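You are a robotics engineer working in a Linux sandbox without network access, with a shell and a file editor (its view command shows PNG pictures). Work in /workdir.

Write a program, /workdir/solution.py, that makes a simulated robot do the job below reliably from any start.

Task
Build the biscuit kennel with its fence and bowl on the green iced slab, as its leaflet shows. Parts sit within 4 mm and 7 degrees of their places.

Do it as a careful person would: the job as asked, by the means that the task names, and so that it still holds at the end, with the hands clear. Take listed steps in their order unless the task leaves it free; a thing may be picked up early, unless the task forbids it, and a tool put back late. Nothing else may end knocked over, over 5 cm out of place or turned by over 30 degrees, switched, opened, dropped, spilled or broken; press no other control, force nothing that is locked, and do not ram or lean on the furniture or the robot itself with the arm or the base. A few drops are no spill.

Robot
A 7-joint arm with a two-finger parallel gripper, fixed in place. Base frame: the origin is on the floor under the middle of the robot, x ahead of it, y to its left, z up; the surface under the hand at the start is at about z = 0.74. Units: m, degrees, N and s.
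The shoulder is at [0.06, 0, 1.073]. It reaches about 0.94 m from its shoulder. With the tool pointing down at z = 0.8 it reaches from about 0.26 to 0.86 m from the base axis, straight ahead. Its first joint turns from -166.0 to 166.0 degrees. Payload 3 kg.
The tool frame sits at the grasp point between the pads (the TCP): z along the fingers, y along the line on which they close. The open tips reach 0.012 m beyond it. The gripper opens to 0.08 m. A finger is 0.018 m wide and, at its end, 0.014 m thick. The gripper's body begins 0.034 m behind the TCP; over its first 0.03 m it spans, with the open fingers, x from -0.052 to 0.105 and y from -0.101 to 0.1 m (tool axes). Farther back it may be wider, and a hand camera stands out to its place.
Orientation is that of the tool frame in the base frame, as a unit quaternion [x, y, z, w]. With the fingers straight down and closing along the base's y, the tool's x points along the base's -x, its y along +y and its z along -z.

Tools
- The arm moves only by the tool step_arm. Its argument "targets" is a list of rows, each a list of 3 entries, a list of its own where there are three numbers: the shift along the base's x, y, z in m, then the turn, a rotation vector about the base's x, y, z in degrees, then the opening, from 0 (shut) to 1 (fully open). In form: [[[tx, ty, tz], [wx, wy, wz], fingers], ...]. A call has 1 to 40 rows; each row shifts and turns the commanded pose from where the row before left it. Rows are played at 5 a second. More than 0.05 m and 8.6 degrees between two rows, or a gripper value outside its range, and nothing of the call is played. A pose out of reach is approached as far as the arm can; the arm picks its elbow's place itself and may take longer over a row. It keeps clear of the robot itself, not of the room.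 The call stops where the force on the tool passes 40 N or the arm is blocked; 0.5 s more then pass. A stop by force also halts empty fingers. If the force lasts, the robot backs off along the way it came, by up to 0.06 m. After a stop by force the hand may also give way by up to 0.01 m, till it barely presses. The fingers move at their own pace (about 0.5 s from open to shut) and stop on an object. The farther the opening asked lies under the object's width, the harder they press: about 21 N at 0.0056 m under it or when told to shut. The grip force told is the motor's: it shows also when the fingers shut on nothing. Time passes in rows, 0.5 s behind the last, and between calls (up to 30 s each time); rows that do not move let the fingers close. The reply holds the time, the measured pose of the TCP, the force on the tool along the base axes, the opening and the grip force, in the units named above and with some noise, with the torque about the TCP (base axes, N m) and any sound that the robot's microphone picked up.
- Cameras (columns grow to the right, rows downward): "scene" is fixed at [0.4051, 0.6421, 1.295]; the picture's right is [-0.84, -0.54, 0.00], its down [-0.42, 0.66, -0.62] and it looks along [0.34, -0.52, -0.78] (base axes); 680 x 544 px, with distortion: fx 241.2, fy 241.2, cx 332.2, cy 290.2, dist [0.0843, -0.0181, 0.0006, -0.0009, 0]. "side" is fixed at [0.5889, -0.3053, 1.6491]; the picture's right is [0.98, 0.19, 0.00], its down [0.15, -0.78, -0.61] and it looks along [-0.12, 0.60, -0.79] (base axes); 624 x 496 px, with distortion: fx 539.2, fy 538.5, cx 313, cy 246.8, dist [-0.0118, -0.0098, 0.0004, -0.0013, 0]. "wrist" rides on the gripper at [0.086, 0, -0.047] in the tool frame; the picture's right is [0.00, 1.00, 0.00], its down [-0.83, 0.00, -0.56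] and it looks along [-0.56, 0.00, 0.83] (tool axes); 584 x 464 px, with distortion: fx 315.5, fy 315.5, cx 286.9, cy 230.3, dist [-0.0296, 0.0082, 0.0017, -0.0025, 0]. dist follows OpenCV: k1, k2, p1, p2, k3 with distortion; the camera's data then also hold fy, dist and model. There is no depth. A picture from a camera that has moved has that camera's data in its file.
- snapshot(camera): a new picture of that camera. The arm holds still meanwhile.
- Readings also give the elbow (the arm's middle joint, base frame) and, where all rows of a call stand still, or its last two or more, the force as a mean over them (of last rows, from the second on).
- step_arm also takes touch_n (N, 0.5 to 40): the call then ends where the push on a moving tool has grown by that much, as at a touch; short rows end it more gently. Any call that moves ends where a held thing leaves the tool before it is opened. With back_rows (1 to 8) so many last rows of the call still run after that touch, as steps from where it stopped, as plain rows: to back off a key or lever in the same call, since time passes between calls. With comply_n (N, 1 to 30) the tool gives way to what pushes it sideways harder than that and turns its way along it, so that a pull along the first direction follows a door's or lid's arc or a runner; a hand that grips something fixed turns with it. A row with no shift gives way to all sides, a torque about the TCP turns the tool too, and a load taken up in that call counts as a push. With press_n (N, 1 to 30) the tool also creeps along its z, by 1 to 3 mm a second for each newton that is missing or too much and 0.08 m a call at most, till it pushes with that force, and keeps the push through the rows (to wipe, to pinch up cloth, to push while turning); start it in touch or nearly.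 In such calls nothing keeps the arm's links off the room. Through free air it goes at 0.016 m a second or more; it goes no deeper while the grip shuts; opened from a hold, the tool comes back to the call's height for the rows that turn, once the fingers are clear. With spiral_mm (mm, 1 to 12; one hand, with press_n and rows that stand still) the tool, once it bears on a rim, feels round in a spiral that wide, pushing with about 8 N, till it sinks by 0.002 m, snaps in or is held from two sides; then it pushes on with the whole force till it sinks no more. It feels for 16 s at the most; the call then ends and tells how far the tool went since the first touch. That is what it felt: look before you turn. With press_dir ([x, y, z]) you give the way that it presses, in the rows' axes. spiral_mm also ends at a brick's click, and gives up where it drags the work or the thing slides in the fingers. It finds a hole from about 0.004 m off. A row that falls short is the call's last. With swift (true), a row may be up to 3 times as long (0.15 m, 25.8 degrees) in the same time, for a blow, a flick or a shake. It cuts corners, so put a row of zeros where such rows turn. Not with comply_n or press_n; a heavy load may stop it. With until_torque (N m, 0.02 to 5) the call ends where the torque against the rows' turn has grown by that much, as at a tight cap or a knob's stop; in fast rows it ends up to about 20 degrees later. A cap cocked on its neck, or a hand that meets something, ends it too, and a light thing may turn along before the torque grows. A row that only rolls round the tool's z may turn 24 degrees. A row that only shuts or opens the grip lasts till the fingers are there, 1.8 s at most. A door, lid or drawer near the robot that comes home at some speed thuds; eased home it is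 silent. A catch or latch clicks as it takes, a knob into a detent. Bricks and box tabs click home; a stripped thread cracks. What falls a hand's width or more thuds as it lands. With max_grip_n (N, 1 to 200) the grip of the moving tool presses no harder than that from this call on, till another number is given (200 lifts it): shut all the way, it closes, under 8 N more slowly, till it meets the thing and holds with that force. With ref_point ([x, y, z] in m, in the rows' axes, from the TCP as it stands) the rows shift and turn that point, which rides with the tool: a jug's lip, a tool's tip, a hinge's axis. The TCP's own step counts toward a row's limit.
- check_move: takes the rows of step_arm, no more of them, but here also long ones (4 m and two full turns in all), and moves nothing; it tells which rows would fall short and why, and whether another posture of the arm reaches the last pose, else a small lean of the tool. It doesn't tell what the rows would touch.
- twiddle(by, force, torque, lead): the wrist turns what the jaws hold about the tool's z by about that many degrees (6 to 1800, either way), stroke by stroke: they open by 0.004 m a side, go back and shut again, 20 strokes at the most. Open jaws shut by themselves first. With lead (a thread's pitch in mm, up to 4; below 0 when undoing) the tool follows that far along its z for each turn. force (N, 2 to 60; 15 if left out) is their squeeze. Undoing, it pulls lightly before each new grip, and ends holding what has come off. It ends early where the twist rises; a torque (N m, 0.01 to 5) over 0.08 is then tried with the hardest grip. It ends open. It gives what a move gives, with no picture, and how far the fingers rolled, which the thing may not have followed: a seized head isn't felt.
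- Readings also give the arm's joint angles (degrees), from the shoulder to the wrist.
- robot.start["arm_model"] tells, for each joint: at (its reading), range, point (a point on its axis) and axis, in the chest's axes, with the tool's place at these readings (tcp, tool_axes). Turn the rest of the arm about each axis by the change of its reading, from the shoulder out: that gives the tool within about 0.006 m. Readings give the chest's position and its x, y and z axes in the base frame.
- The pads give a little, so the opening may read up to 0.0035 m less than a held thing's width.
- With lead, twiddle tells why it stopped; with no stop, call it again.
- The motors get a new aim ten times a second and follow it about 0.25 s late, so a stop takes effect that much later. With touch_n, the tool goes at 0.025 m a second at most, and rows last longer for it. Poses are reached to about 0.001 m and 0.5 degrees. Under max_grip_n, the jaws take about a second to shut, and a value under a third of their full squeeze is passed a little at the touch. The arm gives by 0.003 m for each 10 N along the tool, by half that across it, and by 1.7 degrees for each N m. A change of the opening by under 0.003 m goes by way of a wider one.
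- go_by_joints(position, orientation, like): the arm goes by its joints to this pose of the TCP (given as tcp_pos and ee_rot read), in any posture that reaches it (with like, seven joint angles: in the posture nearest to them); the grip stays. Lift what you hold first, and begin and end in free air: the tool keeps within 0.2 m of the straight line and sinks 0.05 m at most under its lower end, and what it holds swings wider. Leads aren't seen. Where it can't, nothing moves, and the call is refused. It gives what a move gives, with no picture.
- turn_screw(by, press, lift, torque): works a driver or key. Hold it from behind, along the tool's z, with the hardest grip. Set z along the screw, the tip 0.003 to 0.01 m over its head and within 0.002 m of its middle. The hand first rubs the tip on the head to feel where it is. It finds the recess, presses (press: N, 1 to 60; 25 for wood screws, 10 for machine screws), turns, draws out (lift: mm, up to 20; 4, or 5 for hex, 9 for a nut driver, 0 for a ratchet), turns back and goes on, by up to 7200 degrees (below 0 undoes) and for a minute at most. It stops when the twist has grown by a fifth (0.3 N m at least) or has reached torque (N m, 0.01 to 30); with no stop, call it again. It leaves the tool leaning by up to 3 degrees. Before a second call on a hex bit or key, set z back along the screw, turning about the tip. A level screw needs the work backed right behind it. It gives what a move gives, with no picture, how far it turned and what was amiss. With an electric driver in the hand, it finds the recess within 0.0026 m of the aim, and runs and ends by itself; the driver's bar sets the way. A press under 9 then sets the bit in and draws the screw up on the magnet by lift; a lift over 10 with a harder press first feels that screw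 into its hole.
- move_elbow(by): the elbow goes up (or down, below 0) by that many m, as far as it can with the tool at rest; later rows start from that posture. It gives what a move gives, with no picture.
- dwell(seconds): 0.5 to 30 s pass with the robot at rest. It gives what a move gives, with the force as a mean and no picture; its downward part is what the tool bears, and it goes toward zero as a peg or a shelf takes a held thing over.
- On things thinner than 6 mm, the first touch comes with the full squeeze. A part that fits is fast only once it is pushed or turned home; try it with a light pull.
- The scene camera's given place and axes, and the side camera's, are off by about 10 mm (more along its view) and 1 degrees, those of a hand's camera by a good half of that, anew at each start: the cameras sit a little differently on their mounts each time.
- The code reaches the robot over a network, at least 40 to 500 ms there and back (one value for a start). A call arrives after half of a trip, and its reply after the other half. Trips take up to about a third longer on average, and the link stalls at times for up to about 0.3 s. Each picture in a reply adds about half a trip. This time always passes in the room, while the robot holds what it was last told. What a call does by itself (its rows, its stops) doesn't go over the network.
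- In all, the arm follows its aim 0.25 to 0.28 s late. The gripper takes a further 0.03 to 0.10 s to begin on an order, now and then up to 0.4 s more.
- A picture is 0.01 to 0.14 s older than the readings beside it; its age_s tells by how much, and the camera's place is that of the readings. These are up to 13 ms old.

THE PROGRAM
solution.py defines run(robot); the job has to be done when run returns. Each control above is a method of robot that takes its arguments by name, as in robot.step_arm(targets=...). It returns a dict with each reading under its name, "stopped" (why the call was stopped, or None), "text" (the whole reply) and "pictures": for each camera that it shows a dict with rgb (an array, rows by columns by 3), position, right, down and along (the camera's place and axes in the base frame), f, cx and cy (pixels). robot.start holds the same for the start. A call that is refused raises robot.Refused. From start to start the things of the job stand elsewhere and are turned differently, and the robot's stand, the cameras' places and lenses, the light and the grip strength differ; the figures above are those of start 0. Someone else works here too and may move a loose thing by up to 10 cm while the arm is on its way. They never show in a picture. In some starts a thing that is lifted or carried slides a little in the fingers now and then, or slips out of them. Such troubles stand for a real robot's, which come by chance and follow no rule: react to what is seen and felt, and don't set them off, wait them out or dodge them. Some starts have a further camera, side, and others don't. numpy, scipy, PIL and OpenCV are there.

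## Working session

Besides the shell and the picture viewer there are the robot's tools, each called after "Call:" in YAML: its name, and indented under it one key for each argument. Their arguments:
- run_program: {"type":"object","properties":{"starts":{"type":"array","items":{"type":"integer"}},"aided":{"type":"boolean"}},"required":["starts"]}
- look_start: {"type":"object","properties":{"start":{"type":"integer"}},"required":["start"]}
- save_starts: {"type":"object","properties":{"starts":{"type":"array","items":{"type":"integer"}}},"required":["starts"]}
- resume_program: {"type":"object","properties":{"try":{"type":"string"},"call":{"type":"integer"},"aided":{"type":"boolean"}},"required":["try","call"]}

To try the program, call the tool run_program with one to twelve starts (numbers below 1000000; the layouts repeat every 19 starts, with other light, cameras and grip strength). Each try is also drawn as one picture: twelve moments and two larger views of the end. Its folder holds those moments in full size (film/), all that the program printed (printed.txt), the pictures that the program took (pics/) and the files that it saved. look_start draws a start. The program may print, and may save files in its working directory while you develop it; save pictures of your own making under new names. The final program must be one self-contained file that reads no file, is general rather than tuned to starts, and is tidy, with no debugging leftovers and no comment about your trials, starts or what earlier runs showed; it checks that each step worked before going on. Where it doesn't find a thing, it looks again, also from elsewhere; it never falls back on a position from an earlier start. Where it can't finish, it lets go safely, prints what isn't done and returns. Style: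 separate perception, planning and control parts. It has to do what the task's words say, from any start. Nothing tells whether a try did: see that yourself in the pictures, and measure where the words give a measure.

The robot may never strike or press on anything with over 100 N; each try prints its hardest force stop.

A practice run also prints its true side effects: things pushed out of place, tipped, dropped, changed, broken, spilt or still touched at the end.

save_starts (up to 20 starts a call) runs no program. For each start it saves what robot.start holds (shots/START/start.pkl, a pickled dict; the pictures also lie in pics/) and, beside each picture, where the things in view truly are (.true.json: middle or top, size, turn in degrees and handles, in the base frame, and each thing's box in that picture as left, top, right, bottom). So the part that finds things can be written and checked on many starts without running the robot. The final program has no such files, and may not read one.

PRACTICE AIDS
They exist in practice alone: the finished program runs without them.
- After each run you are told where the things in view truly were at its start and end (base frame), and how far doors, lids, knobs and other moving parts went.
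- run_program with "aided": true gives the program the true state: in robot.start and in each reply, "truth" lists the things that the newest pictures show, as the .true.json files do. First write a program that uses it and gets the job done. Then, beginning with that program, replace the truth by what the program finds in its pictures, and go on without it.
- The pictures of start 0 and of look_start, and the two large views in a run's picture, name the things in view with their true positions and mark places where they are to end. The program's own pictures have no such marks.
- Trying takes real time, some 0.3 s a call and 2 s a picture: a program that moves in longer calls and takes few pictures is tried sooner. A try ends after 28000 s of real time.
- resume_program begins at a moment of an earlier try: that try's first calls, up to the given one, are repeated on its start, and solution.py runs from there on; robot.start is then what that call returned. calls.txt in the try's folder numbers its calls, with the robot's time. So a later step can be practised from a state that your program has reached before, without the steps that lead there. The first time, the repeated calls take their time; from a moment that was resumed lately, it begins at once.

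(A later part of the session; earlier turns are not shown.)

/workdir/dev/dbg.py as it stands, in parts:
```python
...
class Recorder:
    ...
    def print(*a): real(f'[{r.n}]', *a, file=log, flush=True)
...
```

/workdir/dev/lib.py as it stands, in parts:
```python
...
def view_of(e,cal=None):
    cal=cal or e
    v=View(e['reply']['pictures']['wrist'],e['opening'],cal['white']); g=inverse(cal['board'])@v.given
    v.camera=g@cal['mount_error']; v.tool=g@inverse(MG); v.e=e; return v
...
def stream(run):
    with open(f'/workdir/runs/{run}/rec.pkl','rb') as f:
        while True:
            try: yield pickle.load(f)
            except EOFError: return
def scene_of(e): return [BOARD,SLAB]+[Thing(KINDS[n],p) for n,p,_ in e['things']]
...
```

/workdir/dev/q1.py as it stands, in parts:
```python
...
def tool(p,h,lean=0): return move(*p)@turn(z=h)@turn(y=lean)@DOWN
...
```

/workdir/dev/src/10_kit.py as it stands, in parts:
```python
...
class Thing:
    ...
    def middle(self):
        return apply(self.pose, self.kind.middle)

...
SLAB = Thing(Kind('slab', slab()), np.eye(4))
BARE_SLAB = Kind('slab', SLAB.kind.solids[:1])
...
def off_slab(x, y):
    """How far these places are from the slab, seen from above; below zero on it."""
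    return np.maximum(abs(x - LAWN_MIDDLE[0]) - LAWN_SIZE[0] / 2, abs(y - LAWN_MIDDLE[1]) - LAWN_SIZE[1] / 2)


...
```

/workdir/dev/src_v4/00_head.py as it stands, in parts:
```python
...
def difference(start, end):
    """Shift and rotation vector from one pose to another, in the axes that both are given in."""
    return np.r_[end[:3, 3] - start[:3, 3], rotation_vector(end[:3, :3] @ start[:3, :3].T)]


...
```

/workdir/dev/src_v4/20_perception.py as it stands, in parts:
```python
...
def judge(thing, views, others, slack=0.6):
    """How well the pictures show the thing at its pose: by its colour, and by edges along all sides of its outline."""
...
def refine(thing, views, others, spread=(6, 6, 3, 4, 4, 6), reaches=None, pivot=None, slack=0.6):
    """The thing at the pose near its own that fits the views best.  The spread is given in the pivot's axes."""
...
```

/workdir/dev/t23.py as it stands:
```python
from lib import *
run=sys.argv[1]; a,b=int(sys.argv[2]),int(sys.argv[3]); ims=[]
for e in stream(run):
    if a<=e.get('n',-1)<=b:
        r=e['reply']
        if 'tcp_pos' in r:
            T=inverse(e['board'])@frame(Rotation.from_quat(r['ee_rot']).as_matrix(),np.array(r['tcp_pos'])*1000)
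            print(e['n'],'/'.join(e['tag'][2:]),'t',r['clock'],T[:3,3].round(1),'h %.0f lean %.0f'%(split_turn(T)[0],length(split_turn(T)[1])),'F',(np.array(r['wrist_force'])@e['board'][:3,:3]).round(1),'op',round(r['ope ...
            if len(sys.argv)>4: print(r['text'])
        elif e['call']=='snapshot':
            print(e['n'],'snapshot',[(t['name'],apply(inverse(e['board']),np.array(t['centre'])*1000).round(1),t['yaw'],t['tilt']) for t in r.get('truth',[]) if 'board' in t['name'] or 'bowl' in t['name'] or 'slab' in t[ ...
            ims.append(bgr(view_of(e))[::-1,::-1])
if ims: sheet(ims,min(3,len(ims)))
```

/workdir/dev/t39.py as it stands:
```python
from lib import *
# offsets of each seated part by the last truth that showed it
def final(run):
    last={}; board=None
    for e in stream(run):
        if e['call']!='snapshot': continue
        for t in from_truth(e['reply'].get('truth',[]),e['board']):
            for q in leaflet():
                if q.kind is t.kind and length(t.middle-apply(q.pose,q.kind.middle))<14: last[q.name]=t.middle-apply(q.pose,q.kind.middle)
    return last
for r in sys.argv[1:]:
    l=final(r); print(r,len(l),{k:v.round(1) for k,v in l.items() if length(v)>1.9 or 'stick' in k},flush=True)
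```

Call:
run_program:
  starts: [100,101,102,103,104,105,106,107,108,109,110,111]
  aided: true

```text
start 100: the program ran to its end; ended at 949 s after 405 calls; force stops 0; side effects: none; picture: runs/017_start100/film.png
truly, at the start (base frame, m): closed biscuit gable middle [0.525, 0.627, 0.799], turned -45.0 degrees; biscuit doorway gable middle [0.472, 0.574, 0.799], turned -45.0 degrees; biscuit side wall middle [0.419, 0.521, 0.78], turned -45.0 degrees; biscuit side wall middle [0.366, 0.468, 0.78], turned -45.0 degrees; dark biscuit roof middle [0.847, 0.263, 0.761], turned -45.0 degrees; dark biscuit roof middle [0.921, 0.189, 0.761], turned -45.0 degrees; red striped ridge stick middle [0.808, 0.146, 0.763], turned 45.0 degrees; green striped fence post middle [0.398, 0.384, 0.774], turned 140.0 degrees; green striped fence post middle [0.654, 0.209, 0.774], turned -162.0 degrees; green striped fence post middle [0.539, 0.342, 0.774], turned -112.0 degrees; green striped fence post middle [0.662, 0.113, 0.774], turned 24.0 degrees; pink wafer rail middle [0.769, 0.108, 0.76], turned -45.0 degrees; pink wafer rail middle [0.73, 0.069, 0.76], turned -45.0 degrees; little carob bowl middle [0.469, 0.304, 0.758], turned 169.0 degrees
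truly, at the end (base frame, m): closed biscuit gable middle [0.67, 0.461, 0.817], turned -45.0 degrees; biscuit doorway gable middle [0.614, 0.405, 0.817], turned -45.0 degrees; biscuit side wall middle [0.67, 0.405, 0.798], turned -135.0 degrees; biscuit side wall middle [0.614, 0.461, 0.798], turned -135.0 degrees; dark biscuit roof middle [0.616, 0.458, 0.857], turned 135.0 degrees; dark biscuit roof middle [0.668, 0.408, 0.857], turned -45.0 degrees; red striped ridge stick middle [0.643, 0.434, 0.873], turned 135.0 degrees; green striped fence post middle [0.796, 0.357, 0.792], turned 34.0 degrees; green striped fence post middle [0.705, 0.267, 0.792], turned -132.0 degrees; green striped fence post middle [0.649, 0.324, 0.792], turned -92.0 degrees; green striped fence post middle [0.739, 0.301, 0.792], turned 84.0 degrees; pink wafer rail middle [0.768, 0.33, 0.805], turned 45.0 degrees; pink wafer rail middle [0.676, 0.296, 0.805], turned 135.0 degrees; little carob bowl middle [0.731, 0.362, 0.776], turned 137.0 degrees; iced lawn slab middle [0.674, 0.394, 0.763], turned -45.0 degrees; white baking board middle [0.635, 0.355, 0.751], turned -45.0 degrees

start 101: the program ran to its end; ended at 1001 s after 419 calls; force stops 0; side effects: none; picture: runs/017_start101/film.png
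truly, at the start (base frame, m): closed biscuit gable middle [0.349, 0.663, 0.799], turned -45.0 degrees; biscuit doorway gable middle [0.296, 0.61, 0.799], turned -45.0 degrees; biscuit side wall middle [0.243, 0.556, 0.78], turned -45.0 degrees; biscuit side wall middle [0.19, 0.503, 0.78], turned -45.0 degrees; dark biscuit roof middle [0.67, 0.298, 0.761], turned -45.0 degrees; dark biscuit roof middle [0.738, 0.125, 0.761], turned -45.0 degrees; red striped ridge stick middle [0.631, 0.181, 0.763], turned 45.0 degrees; green striped fence post middle [0.339, 0.312, 0.774], turned -45.0 degrees; green striped fence post middle [0.279, 0.353, 0.774], turned -69.0 degrees; green striped fence post middle [0.467, 0.195, 0.774], turned 143.0 degrees; green striped fence post middle [0.467, 0.257, 0.774], turned -32.0 degrees; pink wafer rail middle [0.593, 0.143, 0.76], turned -45.0 degrees; pink wafer rail middle [0.554, 0.104, 0.76], turned -45.0 degrees; little carob bowl middle [0.665, 0.051, 0.758], turned 120.0 degrees; white baking board middle [0.458, 0.39, 0.751], turned -45.0 degrees
truly, at the end (base frame, m): closed biscuit gable middle [0.493, 0.496, 0.817], turned -45.0 degrees; biscuit doorway gable middle [0.437, 0.439, 0.817], turned -45.0 degrees; biscuit side wall middle [0.494, 0.44, 0.798], turned -135.0 degrees; biscuit side wall middle [0.436, 0.496, 0.798], turned -135.0 degrees; dark biscuit roof middle [0.44, 0.493, 0.857], turned -45.0 degrees; dark biscuit roof middle [0.49, 0.442, 0.857], turned -45.0 degrees; red striped ridge stick middle [0.465, 0.467, 0.873], turned 136.0 degrees; green striped fence post middle [0.562, 0.336, 0.792], turned -30.0 degrees; green striped fence post middle [0.618, 0.391, 0.792], turned -138.0 degrees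; green striped fence post middle [0.527, 0.302, 0.792], turned 174.0 degrees; green striped fence post middle [0.471, 0.358, 0.792], turned -32.0 degrees; pink wafer rail middle [0.59, 0.363, 0.805], turned 45.0 degrees; pink wafer rail middle [0.5, 0.33, 0.805], turned 135.0 degrees; little carob bowl middle [0.554, 0.396, 0.776], turned -135.0 degrees; iced lawn slab middle [0.497, 0.429, 0.763], turned -45.0 degrees; white baking board middle [0.458, 0.39, 0.751], turned -45.0 degrees

start 102: the program ran to its end; ended at 965 s after 375 calls; force stops 0; side effects: none; picture: runs/017_start102/film.png
truly, at the start (base frame, m): closed biscuit gable middle [0.525, 0.556, 0.799], turned -45.0 degrees; biscuit doorway gable middle [0.472, 0.503, 0.799], turned -45.0 degrees; biscuit side wall middle [0.419, 0.45, 0.78], turned -45.0 degrees; biscuit side wall middle [0.366, 0.397, 0.78], turned -45.0 degrees; dark biscuit roof middle [0.847, 0.192, 0.761], turned -45.0 degrees; dark biscuit roof middle [0.946, 0.042, 0.761], turned -40.0 degrees; red striped ridge stick middle [0.808, 0.075, 0.763], turned 45.0 degrees; green striped fence post middle [0.416, 0.279, 0.774], turned 70.0 degrees; green striped fence post middle [0.342, 0.473, 0.774], turned 167.0 degrees; green striped fence post middle [0.433, 0.322, 0.774], turned -38.0 degrees; green striped fence post middle [0.359, 0.359, 0.774], turned -68.0 degrees; pink wafer rail middle [0.769, 0.037, 0.76], turned -45.0 degrees; pink wafer rail middle [0.73, -0.002, 0.76], turned -45.0 degrees; little carob bowl middle [0.478, 0.193, 0.755], turned 29.0 degrees; white baking board middle [0.635, 0.284, 0.751], turned -45.0 degrees; iced lawn slab middle [0.674, 0.323, 0.763], turned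 -45.0 degrees
truly, at the end (base frame, m): closed biscuit gable middle [0.67, 0.39, 0.817], turned -45.0 degrees; biscuit doorway gable middle [0.613, 0.334, 0.817], turned -45.0 degrees; biscuit side wall middle [0.669, 0.334, 0.798], turned -135.0 degrees; biscuit side wall middle [0.613, 0.39, 0.798], turned -135.0 degrees; dark biscuit roof middle [0.615, 0.387, 0.857], turned -45.0 degrees; dark biscuit roof middle [0.667, 0.336, 0.857], turned -45.0 degrees; red striped ridge stick middle [0.641, 0.362, 0.873], turned 135.0 degrees; green striped fence post middle [0.704, 0.195, 0.792], turned 85.0 degrees; green striped fence post middle [0.794, 0.286, 0.792], turned 47.0 degrees; green striped fence post middle [0.647, 0.252, 0.792], turned -129.0 degrees; green striped fence post middle [0.738, 0.229, 0.792], turned -54.0 degrees; pink wafer rail middle [0.766, 0.258, 0.805], turned 44.0 degrees; pink wafer rail middle [0.675, 0.224, 0.805], turned 135.0 degrees; little carob bowl middle [0.73, 0.291, 0.776], turned -66.0 degrees; iced lawn slab middle [0.673, 0.323, 0.763], turned -45.0 degrees; white baking board middle [0.635, 0.284, 0.751], turned -45.0 degrees

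start 103: the program ran to its end; ended at 1162 s after 558 calls; force stops 0; side effects: none; picture: runs/017_start103/film.png
truly, at the start (base frame, m): closed biscuit gable middle [0.384, 0.627, 0.799], turned -45.0 degrees; biscuit doorway gable middle [0.331, 0.574, 0.799], turned -45.0 degrees; biscuit side wall middle [0.278, 0.521, 0.78], turned -45.0 degrees; biscuit side wall middle [0.225, 0.468, 0.78], turned -45.0 degrees; dark biscuit roof middle [0.706, 0.263, 0.761], turned -45.0 degrees; dark biscuit roof middle [0.78, 0.189, 0.761], turned -45.0 degrees; red striped ridge stick middle [0.666, 0.146, 0.763], turned 45.0 degrees; green striped fence post middle [0.323, 0.441, 0.774], turned -153.0 degrees; green striped fence post middle [0.189, 0.443, 0.774], turned -102.0 degrees; green striped fence post middle [0.322, 0.299, 0.774], turned 24.0 degrees; green striped fence post middle [0.287, 0.403, 0.774], turned -43.0 degrees; pink wafer rail middle [0.628, 0.108, 0.76], turned -45.0 degrees; pink wafer rail middle [0.589, 0.069, 0.76], turned -45.0 degrees; little carob bowl middle [0.424, 0.268, 0.759], turned -5.0 degrees; white baking board middle [0.493, 0.355, 0.751], turned -45.0 degrees; iced lawn slab middle [0.532, 0.394, 0.763], turned -45.0 degrees
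truly, at the end (base frame, m): closed biscuit gable middle [0.53, 0.473, 0.817], turned -45.0 degrees; biscuit doorway gable middle [0.473, 0.416, 0.817], turned -45.0 degrees; biscuit side wall middle [0.53, 0.416, 0.798], turned -135.0 degrees; biscuit side wall middle [0.474, 0.472, 0.798], turned -135.0 degrees; dark biscuit roof middle [0.477, 0.47, 0.857], turned -45.0 degrees; dark biscuit roof middle [0.526, 0.418, 0.857], turned -45.0 degrees; red striped ridge stick middle [0.502, 0.444, 0.873], turned 135.0 degrees; green striped fence post middle [0.564, 0.278, 0.792], turned -122.0 degrees; green striped fence post middle [0.654, 0.369, 0.792], turned -177.0 degrees; green striped fence post middle [0.507, 0.335, 0.792], turned -6.0 degrees; green striped fence post middle [0.598, 0.312, 0.792], turned -28.0 degrees; pink wafer rail middle [0.626, 0.34, 0.805], turned 44.0 degrees; pink wafer rail middle [0.536, 0.306, 0.805], turned 135.0 degrees; little carob bowl middle [0.59, 0.373, 0.776], turned -77.0 degrees; iced lawn slab middle [0.533, 0.406, 0.763], turned -45.0 degrees; white baking board middle [0.497, 0.369, 0.751], turned -45.0 degrees

start 104: the program ran to its end; ended at 809 s after 367 calls; force stops 0; side effects: none; picture: runs/017_start104/film.png
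truly, at the start (base frame, m): closed biscuit gable middle [0.49, 0.521, 0.799], turned -45.0 degrees; biscuit doorway gable middle [0.437, 0.468, 0.799], turned -45.0 degrees; biscuit side wall middle [0.384, 0.415, 0.78], turned -45.0 degrees; biscuit side wall middle [0.331, 0.362, 0.78], turned -45.0 degrees; dark biscuit roof middle [0.812, 0.157, 0.761], turned -45.0 degrees; dark biscuit roof middle [0.88, 0.057, 0.761], turned -48.0 degrees; red striped ridge stick middle [0.772, 0.04, 0.763], turned 45.0 degrees; green striped fence post middle [0.528, 0.173, 0.774], turned -174.0 degrees; green striped fence post middle [0.305, 0.313, 0.774], turned -160.0 degrees; green striped fence post middle [0.415, 0.342, 0.774], turned -111.0 degrees; green striped fence post middle [0.588, 0.115, 0.774], turned 116.0 degrees; pink wafer rail middle [0.734, 0.002, 0.76], turned -45.0 degrees; pink wafer rail middle [0.695, -0.037, 0.76], turned -45.0 degrees; little carob bowl middle [0.841, -0.047, 0.758], turned -148.0 degrees; white baking board middle [0.6, 0.249, 0.751], turned -45.0 degrees; iced lawn slab middle [0.638, 0.288, 0.763], turned -45.0 degrees
truly, at the end (base frame, m): closed biscuit gable middle [0.635, 0.355, 0.817], turned -45.0 degrees; biscuit doorway gable middle [0.578, 0.299, 0.817], turned -45.0 degrees; biscuit side wall middle [0.634, 0.299, 0.798], turned -135.0 degrees; biscuit side wall middle [0.578, 0.355, 0.798], turned -135.0 degrees; dark biscuit roof middle [0.581, 0.353, 0.857], turned -45.0 degrees; dark biscuit roof middle [0.633, 0.303, 0.857], turned -45.0 degrees; red striped ridge stick middle [0.607, 0.328, 0.873], turned 135.0 degrees; green striped fence post middle [0.613, 0.218, 0.792], turned 156.0 degrees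; green striped fence post middle [0.76, 0.252, 0.792], turned 139.0 degrees; green striped fence post middle [0.704, 0.195, 0.792], turned -66.0 degrees; green striped fence post middle [0.669, 0.161, 0.792], turned 163.0 degrees; pink wafer rail middle [0.732, 0.224, 0.805], turned 45.0 degrees; pink wafer rail middle [0.641, 0.19, 0.805], turned 134.0 degrees; little carob bowl middle [0.697, 0.256, 0.776], turned -27.0 degrees; iced lawn slab middle [0.639, 0.288, 0.763], turned -45.0 degrees; white baking board middle [0.6, 0.249, 0.751], turned -45.0 degrees

start 105: the program ran to its end; ended at 937 s after 397 calls; force stops 0; side effects: none; picture: runs/017_start105/film.png
truly, at the start (base frame, m): closed biscuit gable middle [0.49, 0.733, 0.799], turned -45.0 degrees; biscuit doorway gable middle [0.437, 0.68, 0.799], turned -45.0 degrees; biscuit side wall middle [0.384, 0.627, 0.78], turned -45.0 degrees; biscuit side wall middle [0.331, 0.574, 0.78], turned -45.0 degrees; dark biscuit roof middle [0.812, 0.369, 0.761], turned -45.0 degrees; dark biscuit roof middle [0.881, 0.237, 0.761], turned 31.0 degrees; red striped ridge stick middle [0.772, 0.252, 0.763], turned 45.0 degrees; green striped fence post middle [0.267, 0.546, 0.765], turned -21.0 degrees; green striped fence post middle [0.405, 0.389, 0.765], turned 6.0 degrees; green striped fence post middle [0.475, 0.376, 0.774], turned 66.0 degrees; green striped fence post middle [0.621, 0.263, 0.774], turned 25.0 degrees; pink wafer rail middle [0.734, 0.214, 0.76], turned -45.0 degrees; pink wafer rail middle [0.695, 0.175, 0.76], turned -45.0 degrees; little carob bowl middle [0.554, 0.28, 0.758], turned -102.0 degrees
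truly, at the end (base frame, m): closed biscuit gable middle [0.635, 0.567, 0.817], turned -45.0 degrees; biscuit doorway gable middle [0.579, 0.511, 0.817], turned -45.0 degrees; biscuit side wall middle [0.634, 0.511, 0.798], turned -135.0 degrees; biscuit side wall middle [0.578, 0.567, 0.798], turned -135.0 degrees; dark biscuit roof middle [0.581, 0.564, 0.857], turned -45.0 degrees; dark biscuit roof middle [0.632, 0.513, 0.857], turned -45.0 degrees; red striped ridge stick middle [0.608, 0.54, 0.873], turned -45.0 degrees; green striped fence post middle [0.76, 0.464, 0.792], turned -95.0 degrees; green striped fence post middle [0.704, 0.407, 0.792], turned 21.0 degrees; green striped fence post middle [0.613, 0.43, 0.792], turned 21.0 degrees; green striped fence post middle [0.67, 0.374, 0.792], turned 56.0 degrees; pink wafer rail middle [0.733, 0.436, 0.805], turned 45.0 degrees; pink wafer rail middle [0.642, 0.403, 0.805], turned 135.0 degrees; little carob bowl middle [0.697, 0.468, 0.776], turned -102.0 degrees; iced lawn slab middle [0.638, 0.5, 0.763], turned -45.0 degrees; white baking board middle [0.599, 0.461, 0.751], turned -45.0 degrees

start 106: the program ran to its end; ended at 965 s after 406 calls; force stops 0; side effects: none; picture: runs/017_start106/film.png
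truly, at the start (base frame, m): closed biscuit gable middle [0.384, 0.698, 0.799], turned -45.0 degrees; biscuit doorway gable middle [0.331, 0.645, 0.799], turned -45.0 degrees; biscuit side wall middle [0.278, 0.592, 0.78], turned -45.0 degrees; biscuit side wall middle [0.225, 0.539, 0.78], turned -45.0 degrees; dark biscuit roof middle [0.706, 0.334, 0.761], turned -45.0 degrees; dark biscuit roof middle [0.78, 0.26, 0.761], turned -45.0 degrees; red striped ridge stick middle [0.666, 0.217, 0.763], turned 45.0 degrees; green striped fence post middle [0.327, 0.373, 0.774], turned 138.0 degrees; green striped fence post middle [0.192, 0.526, 0.774], turned 30.0 degrees; green striped fence post middle [0.386, 0.628, 0.774], turned -125.0 degrees; green striped fence post middle [0.657, 0.369, 0.774], turned -131.0 degrees; pink wafer rail middle [0.628, 0.178, 0.76], turned -45.0 degrees; pink wafer rail middle [0.589, 0.14, 0.76], turned -45.0 degrees; little carob bowl middle [0.235, 0.435, 0.755], turned -13.0 degrees; white baking board middle [0.493, 0.426, 0.751], turned -45.0 degrees
truly, at the end (base frame, m): closed biscuit gable middle [0.529, 0.532, 0.817], turned -45.0 degrees; biscuit doorway gable middle [0.472, 0.476, 0.817], turned -45.0 degrees; biscuit side wall middle [0.529, 0.476, 0.798], turned -135.0 degrees; biscuit side wall middle [0.472, 0.533, 0.798], turned -135.0 degrees; dark biscuit roof middle [0.475, 0.529, 0.857], turned -45.0 degrees; dark biscuit roof middle [0.526, 0.478, 0.857], turned -45.0 degrees; red striped ridge stick middle [0.5, 0.504, 0.873], turned -45.0 degrees; green striped fence post middle [0.564, 0.338, 0.792], turned 138.0 degrees; green striped fence post middle [0.654, 0.429, 0.792], turned -45.0 degrees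; green striped fence post middle [0.598, 0.372, 0.792], turned -125.0 degrees; green striped fence post middle [0.507, 0.395, 0.792], turned -115.0 degrees; pink wafer rail middle [0.626, 0.401, 0.805], turned 45.0 degrees; pink wafer rail middle [0.536, 0.367, 0.805], turned 135.0 degrees; little carob bowl middle [0.591, 0.433, 0.776], turned -86.0 degrees; iced lawn slab middle [0.533, 0.465, 0.763], turned -45.0 degrees; white baking board middle [0.493, 0.426, 0.751], turned -45.0 degrees

start 107: the program ran to its end; ended at 810 s after 387 calls; force stops 0; side effects: none; picture: runs/017_start107/film.png
truly, at the start (base frame, m): closed biscuit gable middle [0.49, 0.663, 0.799], turned -45.0 degrees; biscuit doorway gable middle [0.437, 0.61, 0.799], turned -45.0 degrees; biscuit side wall middle [0.384, 0.557, 0.78], turned -45.0 degrees; biscuit side wall middle [0.331, 0.504, 0.78], turned -45.0 degrees; dark biscuit roof middle [0.812, 0.299, 0.761], turned -45.0 degrees; dark biscuit roof middle [0.887, 0.202, 0.761], turned -54.0 degrees; red striped ridge stick middle [0.772, 0.182, 0.763], turned 45.0 degrees; green striped fence post middle [0.559, 0.312, 0.774], turned -52.0 degrees; green striped fence post middle [0.38, 0.522, 0.774], turned 163.0 degrees; green striped fence post middle [0.68, 0.039, 0.765], turned 163.0 degrees; green striped fence post middle [0.503, 0.243, 0.765], turned -169.0 degrees; pink wafer rail middle [0.734, 0.143, 0.76], turned -45.0 degrees; pink wafer rail middle [0.695, 0.104, 0.76], turned -45.0 degrees; little carob bowl middle [0.58, 0.181, 0.758], turned 10.0 degrees
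truly, at the end (base frame, m): closed biscuit gable middle [0.635, 0.497, 0.817], turned -45.0 degrees; biscuit doorway gable middle [0.578, 0.44, 0.817], turned -45.0 degrees; biscuit side wall middle [0.635, 0.44, 0.798], turned -135.0 degrees; biscuit side wall middle [0.579, 0.497, 0.798], turned -135.0 degrees; dark biscuit roof middle [0.581, 0.494, 0.857], turned -45.0 degrees; dark biscuit roof middle [0.632, 0.443, 0.857], turned -45.0 degrees; red striped ridge stick middle [0.606, 0.468, 0.873], turned 135.0 degrees; green striped fence post middle [0.613, 0.358, 0.792], turned -67.0 degrees; green striped fence post middle [0.761, 0.393, 0.792], turned 103.0 degrees; green striped fence post middle [0.703, 0.337, 0.792], turned -138.0 degrees; green striped fence post middle [0.67, 0.303, 0.792], turned -139.0 degrees; pink wafer rail middle [0.732, 0.365, 0.805], turned 45.0 degrees; pink wafer rail middle [0.641, 0.331, 0.805], turned 135.0 degrees; little carob bowl middle [0.697, 0.398, 0.776], turned 69.0 degrees; iced lawn slab middle [0.638, 0.429, 0.763], turned -45.0 degrees; white baking board middle [0.599, 0.39, 0.751], turned -45.0 degrees

start 108: the program ran to its end; ended at 906 s after 375 calls; force stops 0; side effects: none; picture: runs/017_start108/film.png
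truly, at the start (base frame, m): closed biscuit gable middle [0.455, 0.698, 0.799], turned -45.0 degrees; biscuit doorway gable middle [0.402, 0.645, 0.799], turned -45.0 degrees; biscuit side wall middle [0.349, 0.592, 0.78], turned -45.0 degrees; biscuit side wall middle [0.296, 0.539, 0.78], turned -45.0 degrees; dark biscuit roof middle [0.776, 0.334, 0.761], turned -45.0 degrees; dark biscuit roof middle [0.869, 0.233, 0.761], turned 75.0 degrees; red striped ridge stick middle [0.737, 0.217, 0.763], turned 45.0 degrees; green striped fence post middle [0.476, 0.61, 0.774], turned -176.0 degrees; green striped fence post middle [0.416, 0.588, 0.774], turned 168.0 degrees; green striped fence post middle [0.446, 0.535, 0.774], turned 156.0 degrees; green striped fence post middle [0.469, 0.256, 0.765], turned 129.0 degrees; pink wafer rail middle [0.699, 0.178, 0.76], turned -45.0 degrees; pink wafer rail middle [0.66, 0.139, 0.76], turned -45.0 degrees; little carob bowl middle [0.575, 0.217, 0.758], turned -134.0 degrees; white baking board middle [0.564, 0.426, 0.751], turned -45.0 degrees; iced lawn slab middle [0.603, 0.465, 0.763], turned -45.0 degrees
truly, at the end (base frame, m): closed biscuit gable middle [0.6, 0.532, 0.817], turned -45.0 degrees; biscuit doorway gable middle [0.543, 0.476, 0.817], turned -45.0 degrees; biscuit side wall middle [0.599, 0.475, 0.798], turned -135.0 degrees; biscuit side wall middle [0.543, 0.532, 0.798], turned -135.0 degrees; dark biscuit roof middle [0.544, 0.528, 0.857], turned -45.0 degrees; dark biscuit roof middle [0.596, 0.478, 0.857], turned 135.0 degrees; red striped ridge stick middle [0.571, 0.504, 0.873], turned -45.0 degrees; green striped fence post middle [0.668, 0.371, 0.792], turned -56.0 degrees; green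 striped fence post middle [0.725, 0.428, 0.792], turned 93.0 degrees; green striped fence post middle [0.634, 0.337, 0.792], turned -157.0 degrees; green striped fence post middle [0.577, 0.394, 0.792], turned 129.0 degrees; pink wafer rail middle [0.697, 0.4, 0.805], turned 45.0 degrees; pink wafer rail middle [0.606, 0.366, 0.805], turned 135.0 degrees; little carob bowl middle [0.66, 0.432, 0.776], turned -73.0 degrees; iced lawn slab middle [0.603, 0.465, 0.763], turned -45.0 degrees; white baking board middle [0.564, 0.426, 0.751], turned -45.0 degrees

start 109: the program ran to its end; ended at 1064 s after 450 calls; force stops 0; side effects: none; picture: runs/017_start109/film.png
truly, at the start (base frame, m): closed biscuit gable middle [0.419, 0.663, 0.799], turned -45.0 degrees; biscuit doorway gable middle [0.366, 0.61, 0.799], turned -45.0 degrees; biscuit side wall middle [0.313, 0.556, 0.78], turned -45.0 degrees; biscuit side wall middle [0.26, 0.503, 0.78], turned -45.0 degrees; dark biscuit roof middle [0.741, 0.298, 0.761], turned -45.0 degrees; dark biscuit roof middle [0.836, 0.154, 0.761], turned 138.0 degrees; red striped ridge stick middle [0.702, 0.181, 0.763], turned 45.0 degrees; green striped fence post middle [0.33, 0.589, 0.774], turned -20.0 degrees; green striped fence post middle [0.344, 0.391, 0.774], turned -156.0 degrees; green striped fence post middle [0.284, 0.441, 0.774], turned 75.0 degrees; green striped fence post middle [0.547, 0.273, 0.774], turned 150.0 degrees; pink wafer rail middle [0.663, 0.143, 0.76], turned -45.0 degrees; pink wafer rail middle [0.624, 0.104, 0.76], turned -45.0 degrees; little carob bowl middle [0.593, 0.229, 0.758], turned -142.0 degrees; white baking board middle [0.529, 0.39, 0.751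], turned -45.0 degrees; iced lawn slab middle [0.568, 0.429, 0.763], turned -45.0 degrees
truly, at the end (base frame, m): closed biscuit gable middle [0.564, 0.496, 0.817], turned -45.0 degrees; biscuit doorway gable middle [0.508, 0.439, 0.817], turned -45.0 degrees; biscuit side wall middle [0.564, 0.44, 0.798], turned -135.0 degrees; biscuit side wall middle [0.507, 0.496, 0.798], turned -135.0 degrees; dark biscuit roof middle [0.511, 0.493, 0.857], turned -45.0 degrees; dark biscuit roof middle [0.561, 0.442, 0.857], turned 135.0 degrees; red striped ridge stick middle [0.536, 0.467, 0.873], turned 135.0 degrees; green striped fence post middle [0.689, 0.393, 0.792], turned -95.0 degrees; green striped fence post middle [0.599, 0.302, 0.792], turned -157.0 degrees; green striped fence post middle [0.634, 0.337, 0.792], turned 77.0 degrees; green striped fence post middle [0.543, 0.359, 0.792], turned 173.0 degrees; pink wafer rail middle [0.662, 0.364, 0.805], turned 45.0 degrees; pink wafer rail middle [0.571, 0.331, 0.805], turned 135.0 degrees; little carob bowl middle [0.625, 0.397, 0.776], turned -95.0 degrees; iced lawn slab middle [0.568, 0.43, 0.763], turned -45.0 degrees; white baking board middle [0.529, 0.39, 0.751], turned -45.0 degrees

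start 110: the program ran to its end; ended at 945 s after 402 calls; force stops 0; side effects: none; picture: runs/017_start110/film.png
truly, at the start (base frame, m): closed biscuit gable middle [0.384, 0.627, 0.799], turned -45.0 degrees; biscuit doorway gable middle [0.331, 0.574, 0.799], turned -45.0 degrees; biscuit side wall middle [0.278, 0.521, 0.78], turned -45.0 degrees; biscuit side wall middle [0.225, 0.468, 0.78], turned -45.0 degrees; dark biscuit roof middle [0.706, 0.263, 0.761], turned -45.0 degrees; dark biscuit roof middle [0.796, 0.101, 0.761], turned 136.0 degrees; red striped ridge stick middle [0.666, 0.146, 0.763], turned 45.0 degrees; green striped fence post middle [0.185, 0.417, 0.765], turned 13.0 degrees; green striped fence post middle [0.508, 0.074, 0.765], turned 8.0 degrees; green striped fence post middle [0.45, 0.289, 0.774], turned -127.0 degrees; green striped fence post middle [0.223, 0.518, 0.774], turned 156.0 degrees; pink wafer rail middle [0.628, 0.108, 0.76], turned -45.0 degrees; pink wafer rail middle [0.589, 0.069, 0.76], turned -45.0 degrees; little carob bowl middle [0.547, 0.166, 0.758], turned 128.0 degrees; white baking board middle [0.493, 0.355, 0.751], turned -45.0 degrees
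truly, at the end (base frame, m): closed biscuit gable middle [0.529, 0.462, 0.817], turned -45.0 degrees; biscuit doorway gable middle [0.473, 0.405, 0.817], turned -45.0 degrees; biscuit side wall middle [0.529, 0.405, 0.798], turned -135.0 degrees; biscuit side wall middle [0.473, 0.462, 0.798], turned -135.0 degrees; dark biscuit roof middle [0.477, 0.459, 0.857], turned -44.0 degrees; dark biscuit roof middle [0.527, 0.409, 0.857], turned 136.0 degrees; red striped ridge stick middle [0.501, 0.433, 0.873], turned 135.0 degrees; green striped fence post middle [0.598, 0.302, 0.792], turned 12.0 degrees; green striped fence post middle [0.565, 0.267, 0.792], turned 53.0 degrees; green striped fence post middle [0.507, 0.324, 0.792], turned -127.0 degrees; green striped fence post middle [0.655, 0.358, 0.792], turned 66.0 degrees; pink wafer rail middle [0.626, 0.33, 0.805], turned 45.0 degrees; pink wafer rail middle [0.537, 0.295, 0.805], turned 135.0 degrees; little carob bowl middle [0.591, 0.362, 0.776], turned 158.0 degrees; iced lawn slab middle [0.533, 0.394, 0.763], turned -45.0 degrees; white baking board middle [0.493, 0.355, 0.751], turned -45.0 degrees

start 111: the program ran to its end; ended at 1084 s after 475 calls; force stops 0; side effects: none; picture: runs/017_start111/film.png
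truly, at the start (base frame, m): closed biscuit gable middle [0.454, 0.698, 0.799], turned -45.0 degrees; biscuit doorway gable middle [0.401, 0.645, 0.799], turned -45.0 degrees; biscuit side wall middle [0.348, 0.592, 0.78], turned -45.0 degrees; biscuit side wall middle [0.295, 0.539, 0.78], turned -45.0 degrees; dark biscuit roof middle [0.776, 0.334, 0.761], turned -45.0 degrees; dark biscuit roof middle [0.851, 0.26, 0.761], turned -45.0 degrees; red striped ridge stick middle [0.737, 0.217, 0.763], turned 45.0 degrees; green striped fence post middle [0.469, 0.439, 0.774], turned 132.0 degrees; green striped fence post middle [0.448, 0.559, 0.774], turned 139.0 degrees; green striped fence post middle [0.302, 0.58, 0.774], turned -100.0 degrees; green striped fence post middle [0.648, 0.269, 0.774], turned -71.0 degrees; pink wafer rail middle [0.699, 0.178, 0.76], turned -45.0 degrees; pink wafer rail middle [0.66, 0.14, 0.76], turned -45.0 degrees; little carob bowl middle [0.571, 0.208, 0.758], turned -72.0 degrees
truly, at the end (base frame, m): closed biscuit gable middle [0.6, 0.532, 0.817], turned -45.0 degrees; biscuit doorway gable middle [0.543, 0.475, 0.817], turned -45.0 degrees; biscuit side wall middle [0.601, 0.476, 0.798], turned -135.0 degrees; biscuit side wall middle [0.543, 0.532, 0.798], turned -135.0 degrees; dark biscuit roof middle [0.546, 0.529, 0.857], turned -45.0 degrees; dark biscuit roof middle [0.597, 0.478, 0.857], turned -45.0 degrees; red striped ridge stick middle [0.572, 0.504, 0.873], turned 135.0 degrees; green striped fence post middle [0.578, 0.394, 0.792], turned -157.0 degrees; green striped fence post middle [0.669, 0.372, 0.792], turned -125.0 degrees; green striped fence post middle [0.725, 0.429, 0.792], turned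 176.0 degrees; green striped fence post middle [0.635, 0.338, 0.792], turned -41.0 degrees; pink wafer rail middle [0.698, 0.4, 0.805], turned 45.0 degrees; pink wafer rail middle [0.607, 0.366, 0.805], turned 135.0 degrees; little carob bowl middle [0.661, 0.432, 0.776], turned -12.0 degrees; iced lawn slab middle [0.603, 0.465, 0.763], turned -45.0 degrees; white baking board middle [0.564, 0.426, 0.751], turned -45.0 degrees
```

```bash
cd /workdir; for s in 100 101 102 103 104 105 106 107 108 109 110 111; do echo "== $s"; grep "Setback\|END\|Traceback\|PARK\|stuck\|!!\|SLAB\|Not done" runs/017_start$s/log.txt | cut -c1-190; done; cd dev; python t39.py 017_start1{00,01,02,03,04,05,06,07,08,09,10,11} 2>&1 | cut -c1-220
```

```text
== 100
[405] END [] clock 948.7 calls 405 cpu 120
== 101
[153] Setback: the fingers have not closed on the roof.
[361]    SLAB MOVED [-0.2 -0.3  0.  -0.  -0.  -0.3] 0.885934804525423 1.0978723502772485
[419] END [] clock 1001.0 calls 419 cpu 128
== 102
[323]    SLAB MOVED [-0.6 -0.5 -0.   0.  -0.  -0.1] 0.7758743500600326 1.0650760032027984
[375] END [] clock 964.8 calls 375 cpu 126
== 103
[227]      stuck 10 [-1.1  0.5 -0.2] [ 0.2  0.3  1.  -0.2  0.1  0. ]
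[236] Setback: stopped in row 1: the held thing left the tool; the commanded pose is now the measured one.
[261]      stuck 10 [-0.3  0.8 -0.2] [-0.2 -0.1  0.2 -0.2  0.3  0.2]
[269] Setback: stopped in row 1: the held thing left the tool; the commanded pose is now the measured one.
[344]    SLAB MOVED [-8.  11.3 -0.   0.  -0.   0. ] 0.020409278644506482 0.9124550899035083
[352]      stuck 10 [-0.8  0.6  0.5] [ 0.6 -0.1  0.2 -0.1 -0.   0.2]
[364]    SLAB MOVED [ 1.4 -0.9  0.  -0.  -0.   0.1] 0.4657821671876641 0.9967278052379193
[375]    SLAB MOVED [-0.9 -0.9  0.  -0.  -0.  -0.3] 0.520666587103903 1.057183599348081
[410]    SLAB MOVED [-0.5 -0.2 -0.   0.   0.  -0.3] 0.7659452680468616 1.0583719278864168
[558] END [] clock 1161.9 calls 558 cpu 224
== 104
[367] END [] clock 809.0 calls 367 cpu 113
== 105
[180]    SLAB MOVED [ 0.6 -0.6  0.  -0.  -0.   0.2] 0.5358132252123801 0.754303671440303
[201]    SLAB MOVED [-0.6  0.9  0.   0.  -0.  -0.3] 0.8101454179628643 1.0397608755967898
[321]    SLAB MOVED [-0.8  0.   0.   0.  -0.   0.1] 0.7905633803359288 1.003546176590459
[345]    SLAB MOVED [ 0.9  0.4  0.  -0.  -0.   0.2] 0.41277320861506617 0.9323038337088101
[367]    SLAB MOVED [ 0.1 -0.8  0.   0.  -0.   0.1] 0.6741621473676794 0.8918779866434572
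[397] END [] clock 937.0 calls 397 cpu 112
== 106
[324]    SLAB MOVED [-0.   0.9 -0.   0.  -0.  -0. ] 0.428304072108483 0.8873578237134323
[406] END [] clock 965.0 calls 406 cpu 112
== 107
[188]    SLAB MOVED [ 0.5  0.2 -0.   0.   0.  -0.1] 0.7552669111552285 1.0056924475251525
[203]    SLAB MOVED [-0.6 -0.5  0.   0.  -0.   0. ] 0.6706614973284508 0.9775509165012273
[387] END [] clock 810.4 calls 387 cpu 117
== 108
[308]    SLAB MOVED [ 0.2  0.7 -0.   0.  -0.  -0.2] 0.6277511038187046 0.8657379121980177
[346]    SLAB MOVED [-0.6 -0.3 -0.   0.  -0.   0.1] 0.6755425884051774 0.9813733464077465
[375] END [] clock 906.1 calls 375 cpu 118
== 109
[316]    SLAB MOVED [ 0.3  0.9 -0.  -0.   0.  -0.2] 0.7808610229538715 1.0217288144120003
[332]    SLAB MOVED [ 0.  -0.9  0.  -0.  -0.   0.2] 0.6820017563011844 1.0337346041475177
[351]    SLAB MOVED [-0.2  0.5  0.   0.  -0.   0.1] 0.7465377592048753 1.1041973810807924
[450] END [] clock 1063.7 calls 450 cpu 186
== 110
[332]    SLAB MOVED [ 0.1  0.6 -0.   0.  -0.   0. ] 0.5952302989638488 0.8279011272622069
[402] END [] clock 944.5 calls 402 cpu 104
== 111
[174] Setback: the roof is not where it was.
[331] Setback: stopped in row 22: the held thing left the tool; the commanded pose is now the measured one.
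[398] Setback: stopped in row 26: the held thing left the tool; the commanded pose is now the measured one.
[419] Setback: stopped in row 23: the held thing left the tool; the commanded pose is now the measured one.
[475] END [] clock 1083.5 calls 475 cpu 174
017_start100 14 {'ridge stick': array([ 0.3,  1.3, -0.7])}
017_start101 14 {'ridge stick': array([ 0.6, -0.4, -0.2])}
017_start102 14 {'ridge stick': array([-0. ,  0.3, -0.3])}
017_start103 14 {'right roof': array([ 1. , -1.8, -0.2]), 'ridge stick': array([ 0.8, -0.7, -0.5])}
017_start104 14 {'right roof': array([ 0.8,  1.7, -0.7]), 'ridge stick': array([-0.,  1., -1.])}
017_start105 14 {'ridge stick': array([ 0.3,  1.7, -0.6])}
017_start106 14 {'ridge stick': array([-0.4, -1.1, -0.4])}
017_start107 14 {'ridge stick': array([-0. , -0. , -0.6])}
017_start108 14 {'left roof': array([-1.1, -2.7, -0.1]), 'ridge stick': array([-0.3, -0.5, -0.4])}
017_start109 14 {'ridge stick': array([ 0.9, -0.8, -0.5])}
017_start110 14 {'ridge stick': array([-0.1, -0.3, -0.9])}
017_start111 14 {'ridge stick': array([ 0.4,  0.2, -0.7])}
```

```bash
cd /workdir/dev; sed -n '/^\[2[12]/,/^\[37/p' ../runs/017_start103/log.txt | cut -c1-200 | head -70; python t23.py 017_start103 222 240 | cut -c1-170
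```

```text
[210]      touch (0, 0) -0.3 [-0.  -0.3 -0.3 -0.  -0.2 -0.1] [ 0.4 -0.6  0.2]
[214]      examine ridge stick [-49.7  59.6 124.7] yaw -89.6 tilt 90.0 q 2.19 [0.6 0.4]
[216]      examine ridge stick [-49.9  59.7 124.3] yaw -89.6 tilt 90.0 q 2.10 [0.3 0.4]
[216]    seated [0.3 0.4]
[216] bowl: bowl to seat cost 6.6 from [  12.8 -110.7   10.4] w 32 h -121 lean 8 post [ 319.   25. -160.] h 180 lean 8 post [ 155.   38. -104.]
[218]      examine bowl [  13.  -110.5    2.8] yaw -60.7 tilt 0.0 q 1.02 [1.4 0. ]
[220]      examine bowl [  12.7 -110.4    2.3] yaw -60.6 tilt 0.0 q 0.98 [1. 0.]
[226]      gripped 30.700000000000003 [-1.3  0.9  0.5] [ 0.3  0.2  1.  -0.2  0.1  0.1]
[227]      stuck 10 [-1.1  0.5 -0.2] [ 0.2  0.3  1.  -0.2  0.1  0. ]
[236] Setback: stopped in row 1: the held thing left the tool; the commanded pose is now the measured one.
[249]    review 0 []
[249] bowl: bowl to seat cost 6.4 from [  11.7 -110.3   12.1] w 32 h -121 lean 8 post [ 319.   25. -160.] h 180 lean 8 post [ 155.   38. -104.]
[253]      examine bowl [  12.5 -109.7    3.8] yaw -0.6 tilt 0.0 q 1.07 [1.3 0. ]
[255]      examine bowl [  12.4 -109.7    3.5] yaw -0.6 tilt 0.0 q 0.91 [1. 0.]
[260]      gripped 30.700000000000003 [-3.3  0.9 -0.1] [-0.2 -0.   0.2 -0.   0.3  0.2]
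[261]      stuck 10 [-0.3  0.8 -0.2] [-0.2 -0.1  0.2 -0.2  0.3  0.2]
[269] Setback: stopped in row 1: the held thing left the tool; the commanded pose is now the measured one.
[284]    review 1 ['roof [-20.8  59.2  98.1] yaw 0.5 tilt 34.8 q 0.50', 'roof [-78.9  60.2  97.8] yaw 0.5 tilt 34.6 q 0.50', 'side wall [-11.   59.1  18.1] yaw 90.1 tilt 0.0 q 0.50', 'doorway gable [-
[344]    SLAB MOVED [-8.  11.3 -0.   0.  -0.   0. ] 0.020409278644506482 0.9124550899035083
[344]    review 0 ['roof [-20.8  59.2  98.1] yaw 0.5 tilt 34.8 q 0.50', 'roof [-78.9  60.2  97.8] yaw 0.5 tilt 34.6 q 0.50', 'side wall [-11.   59.1  18.1] yaw 90.1 tilt 0.0 q 0.50', 'doorway gable [-
[344] bowl: bowl to seat cost 6.4 from [  11.8 -110.5   12.5] w 32 h -120 lean 8 post [ 310.   26. -159.] h 180 lean 8 post [ 145.   39. -103.]
[346]      examine bowl [  12.8 -109.5    4. ] yaw 0.3 tilt 0.0 q 0.93 [1.6 0. ]
[348]      examine bowl [  12.5 -109.5    3.4] yaw 0.3 tilt 0.0 q 1.03 [1.2 0. ]
[351]      gripped 30.599999999999998 [-1.8  1.1  0.6] [ 0.6 -0.1  0.1 -0.1  0.   0.1]
[352]      stuck 10 [-0.8  0.6  0.5] [ 0.6 -0.1  0.2 -0.1 -0.   0.2]
[364]    SLAB MOVED [ 1.4 -0.9  0.  -0.  -0.   0.1] 0.4657821671876641 0.9967278052379193
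[364]      held [-0.1 -0.1 -0.5  0.1 -0.1 -0. ] 0.52
[369]      touch (0, 0) 3.4 [ 0.8  0.9  3.4  0.  -0.2  0.1] [ 0.1  0.3 -0.2]
[371]      touch (0, 0) 2.1 [ 0.8  0.3  2.1  0.4 -0.1  0.2] [-0.1  0.8  2.1]
222 move_part/grasp/settle/feel/creep/play/send t 464.9 [  14.1 -106.    56.3] h -120 lean 8 F [ 0.6 -0.1 -0.7] op 45.8 0.1 1 None
223 move_part/grasp/settle/feel/creep/play/send t 465.8 [  14.  -105.8   57.3] h -121 lean 8 F [-0.4 -0.3 -0.2] op 45.8 0.1 1 None
224 move_part/grasp/settle/feel/creep/play/send t 466.7 [  15.  -106.9   56. ] h -121 lean 8 F [-0.1 -0.1 -0.9] op 45.8 0.1 1 None
225 move_part/grasp/creep/play/send t 469.3 [  13.3 -110.    27.6] h -121 lean 8 F [ 0.5  0.4 -0.1] op 45.8 0.0 10 None
226 move_part/grasp/set_fingers/play/send t 470.6 [  13.2 -109.9   27.8] h -121 lean 8 F [-1.3  0.9  0.5] op 30.7 42.1 2 None
227 move_part/lift/rise/creep/play/send t 471.7 [  13.1 -109.8   27.8] h -121 lean 8 F [-1.1  0.5 -0.2] op 30.7 41.7 7 stopped in row 2: the force on the tool changed by 
228 move_part/lift/creep/play/send t 473.0 [  13.  -109.7   28.2] h -111 lean 8 F [-1.8  0.8 -2. ] op 29.7 41.5 3 None
229 move_part/lift/creep/play/send t 474.3 [  12.8 -110.2   28.6] h -120 lean 8 F [-2.   0.7 -2.2] op 30.4 41.7 3 None
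230 move_part/lift/creep/play/send t 475.6 [  13.1 -110.4   29.5] h -130 lean 8 F [-0.6  0.9 -4. ] op 30.3 42.0 3 None
231 move_part/lift/creep/play/send t 476.8 [  12.8 -110.9   29.7] h -121 lean 8 F [ 0.6 -0.  -6.3] op 30.5 42.4 3 None
232 move_part/lift/creep/play/send t 478.1 [  13.3 -108.3   30.2] h -110 lean 8 F [ 1.1  2.8 -2.1] op 30.0 41.9 3 None
233 move_part/lift/creep/play/send t 479.3 [  12.8 -110.9   30.3] h -120 lean 8 F [ 1.1  2.5 -6.7] op 30.6 42.1 3 None
234 move_part/lift/creep/play/send t 480.6 [  13.5 -109.9   30.9] h -131 lean 8 F [ 2.2  2.  -5.3] op 30.1 41.6 3 None
235 move_part/lift/creep/play/send t 481.8 [  13.5 -109.1   33.9] h -121 lean 8 F [-1.8 -3.3  7.2] op 0.1 32.3 3 None
236 move_part/lift/rise/creep/play/send t 482.6 [  13.4 -109.7   34.4] h -121 lean 8 F [-1.1 -1.2  1.8] op 0.1 32.9 5 stopped in row 1: the held thing left the tool; the 
237 free_hand/set_fingers/play/send t 483.7 [  14.  -109.7   34.3] h -121 lean 8 F [ 1.1 -0.   2.1] op 10.3 0.9 2 None
238 free_hand/back_off/creep/play/send t 485.6 [  15.7 -104.5   62.5] h -121 lean 8 F [-0.1  0.4 -0. ] op 10.0 0.0 6 None
239 search/look_around/rise/creep/play/send t 487.8 [  14.  -105.6  170. ] h -121 lean 8 F [ 0.1 -0.9  0.2] op 10.0 0.0 8 None
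240 search/look_around/look_at/travel/play/send t 491.4 [  58.  -109.6  169.7] h 180 lean 10 F [0.8 0.3 0.4] op 10.0 0.1 14 None
```

```bash
cd /workdir/dev; python t23.py 017_start103 259 272 | cut -c1-150;  python t23.py 017_start103 351 363 | cut -c1-150; grep -n "stuck" -A1 ../runs/01[3-6]*/log.txt | cut -c1-170 | head -30
```

```text
259 move_part/grasp/creep/play/send t 540.7 [  12.4 -110.1   27.8] h -121 lean 8 F [0.4 0.5 0.3] op 45.8 0.0 11 None
260 move_part/grasp/set_fingers/play/send t 542.0 [  12.3 -109.4   28.2] h -120 lean 8 F [-3.3  0.9 -0.1] op 30.7 42.8 2 None
261 move_part/lift/rise/creep/play/send t 543.1 [  12.3 -109.4   28.2] h -120 lean 8 F [-0.3  0.8 -0.2] op 30.7 42.5 7 stopped in row 2: the force on 
262 move_part/lift/creep/play/send t 544.4 [  12.5 -108.9   28.7] h -111 lean 8 F [-1.5  1.3 -2.7] op 30.0 41.8 3 None
263 move_part/lift/creep/play/send t 545.6 [  12.6 -108.7   29. ] h -120 lean 8 F [ 4.9 -2.4 -2. ] op 30.7 41.8 3 None
264 move_part/lift/creep/play/send t 547.0 [  12.8 -109.3   29.7] h -130 lean 8 F [ 2.7 -2.1 -2. ] op 30.5 42.4 3 None
265 move_part/lift/creep/play/send t 548.2 [  12.6 -110.2   29.8] h -122 lean 8 F [ 3.7 -1.3 -8. ] op 30.6 41.5 3 None
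266 move_part/lift/creep/play/send t 549.4 [  12.8 -108.7   30.4] h -111 lean 8 F [ 3.   0.8 -3.5] op 29.7 42.1 3 None
267 move_part/lift/creep/play/send t 550.7 [  12.3 -110.    30.6] h -120 lean 8 F [ 2.3 -1.6 -5.7] op 30.4 42.2 3 None
268 move_part/lift/creep/play/send t 552.0 [  12.2 -111.3   35.1] h -131 lean 8 F [ 0.1 -1.8  1.3] op 0.0 15.6 3 None
269 move_part/lift/creep/play/send t 552.8 [  11.4 -109.7   34.3] h -131 lean 8 F [ 0.5  0.4 -0.1] op 0.0 28.5 3 stopped in row 1: the held thing left
270 free_hand/set_fingers/play/send t 554.0 [  11.5 -109.7   34.3] h -131 lean 8 F [-1.   1.  -0.3] op 10.0 0.0 2 None
271 free_hand/back_off/creep/play/send t 556.1 [  14.5 -107.7   63.4] h -131 lean 8 F [-0.1  0.4 -0.2] op 10.0 0.0 7 None
272 search/look_around/rise/creep/play/send t 558.3 [  14.9 -105.9  169. ] h -131 lean 8 F [ 0.5 -0.2 -0.5] op 10.0 0.1 8 None
351 move_part/grasp/set_fingers/play/send t 744.9 [  13.3 -109.3   28. ] h -120 lean 8 F [-1.8  1.1  0.6] op 30.6 41.9 2 None
352 move_part/lift/rise/creep/play/send t 746.0 [  13.3 -109.3   28. ] h -120 lean 8 F [-0.8  0.6  0.5] op 30.6 41.9 7 stopped in row 2: the force on 
353 move_part/lift/creep/play/send t 747.3 [  12.7 -110.2   28.4] h -110 lean 8 F [-0.5 -1.2 -3.4] op 29.8 41.5 3 None
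354 move_part/lift/creep/play/send t 748.5 [  12.9 -111.1   28.5] h -120 lean 8 F [-0.2 -3.  -3.4] op 30.3 41.7 3 None
355 move_part/lift/creep/play/send t 749.8 [  13.6 -110.8   30.4] h -130 lean 8 F [ 0.1 -3.3 -0.7] op 30.0 42.1 3 None
356 move_part/lift/creep/play/send t 751.1 [  14.1 -110.6   31.6] h -120 lean 8 F [ 1.7 -2.8 -3.2] op 29.9 42.1 3 None
357 move_part/lift/creep/play/send t 752.5 [  13.4 -109.5   33.7] h -110 lean 8 F [1.2 0.1 0.9] op 29.7 42.5 3 None
358 move_part/lift/creep/play/send t 753.9 [  13.1 -110.7   34. ] h -120 lean 8 F [ 0.2  0.2 -0.5] op 29.7 42.3 3 None
359 move_part/lift/creep/play/send t 755.1 [  13.5 -110.7   33.9] h -130 lean 8 F [ 0.5 -0.4  0. ] op 29.7 42.0 3 None
360 move_part/lift/creep/play/send t 756.4 [  12.7 -110.4   35.2] h -120 lean 8 F [ 0.1  1.1 -0.9] op 29.7 42.5 3 None
361 move_part/lift/rise/creep/play/send t 757.9 [  13.5 -109.2   47.4] h -120 lean 8 F [-0.6 -1.1  0.4] op 29.7 42.9 4 None
362 move_part/carry/travel/play/send t 762.9 [ 63.9  73.3 119.3] h 180 lean 8 F [-0.2 -0.6 -0.6] op 29.7 41.8 21 None
363 move_part/carry/travel/feel/creep/play/send t 766.2 [65.4 72.5 68.1] h 180 lean 8 F [-0.8  0.4 -0.4] op 29.7 41.8 13 None
../runs/013_start65/log.txt:69:[212]      stuck 10 [-0.3 -0.4  0.3] [-0.   0.4 -0.6 -0.1 -0.   0. ]
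../runs/013_start65/log.txt-70-[223]      held [ 0.2  0.1  1.7 -0.  -0.2  0. ] 0.61
--
../runs/015_start84/log.txt:67:[271]      stuck 10 [0.1 1.2 0.6] [ 0.7 -0.4  0.5  0.   0.   0.1]
../runs/015_start84/log.txt-68-[281] Setback: INJECTED drop at row 17/25.
```

```bash
cd /workdir/dev; cat > t56.py <<'E'
from lib import *
run=sys.argv[1]; a,b=int(sys.argv[2]),int(sys.argv[3]); es=[e for e in stream(run) if a<=e.get('n',-1)<=b and e['call']=='snapshot']
vs=[view_of(e,es[0]) for e in es]; things=scene_of(es[0])[2:]
print([ (e['n'],round(float(off_slab(*v.tool[:2,3])))) for e,v in zip(es,vs)])
print('before',judge(SLAB,vs,things))
seen = refine(SLAB, vs, things, (5, 5, 0.01, 0.01, 0.01, 3), (12, 8, 6, 4, 2, 1.5)); print(difference(np.eye(4),seen.pose),seen.quality)
rough = refine(Thing(BARE_SLAB, np.eye(4)), vs, [], (20, 20, 0.01, 0.01, 0.01, 5), (40, 25, 15, 8, 4)); print(difference(np.eye(4),rough.pose),rough.quality)
th = [Thing(t.kind, rough.pose @ t.pose) if off_slab(*t.middle[:2]) < 0 else t for t in things]
seen = refine(Thing(SLAB.kind, rough.pose), vs, th, (5, 5, 0.01, 0.01, 0.01, 3), (8, 6, 4, 2, 1.5)); print(difference(np.eye(4),seen.pose),seen.quality)
E
python t56.py 017_start103 272 284; python t5.py 8 | grep bowl
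```

```text
[(275, 77), (278, 116), (281, 116), (284, 77)]
before 0.016947952842835214
[-8.08 11.17  0.    0.    0.    0.1 ] 0.7860740177789899
[-8.1   9.75  0.    0.   -0.    0.34] 0.34199344204381177
[-8.08 11.16  0.    0.   -0.    0.14] 0.8326160752110705
8 bowl        [  12. -111.] [ 0.  0. 24.] h  160 lean  8 | h  180 lean  8 op 46  #  6.4 4.8s
```

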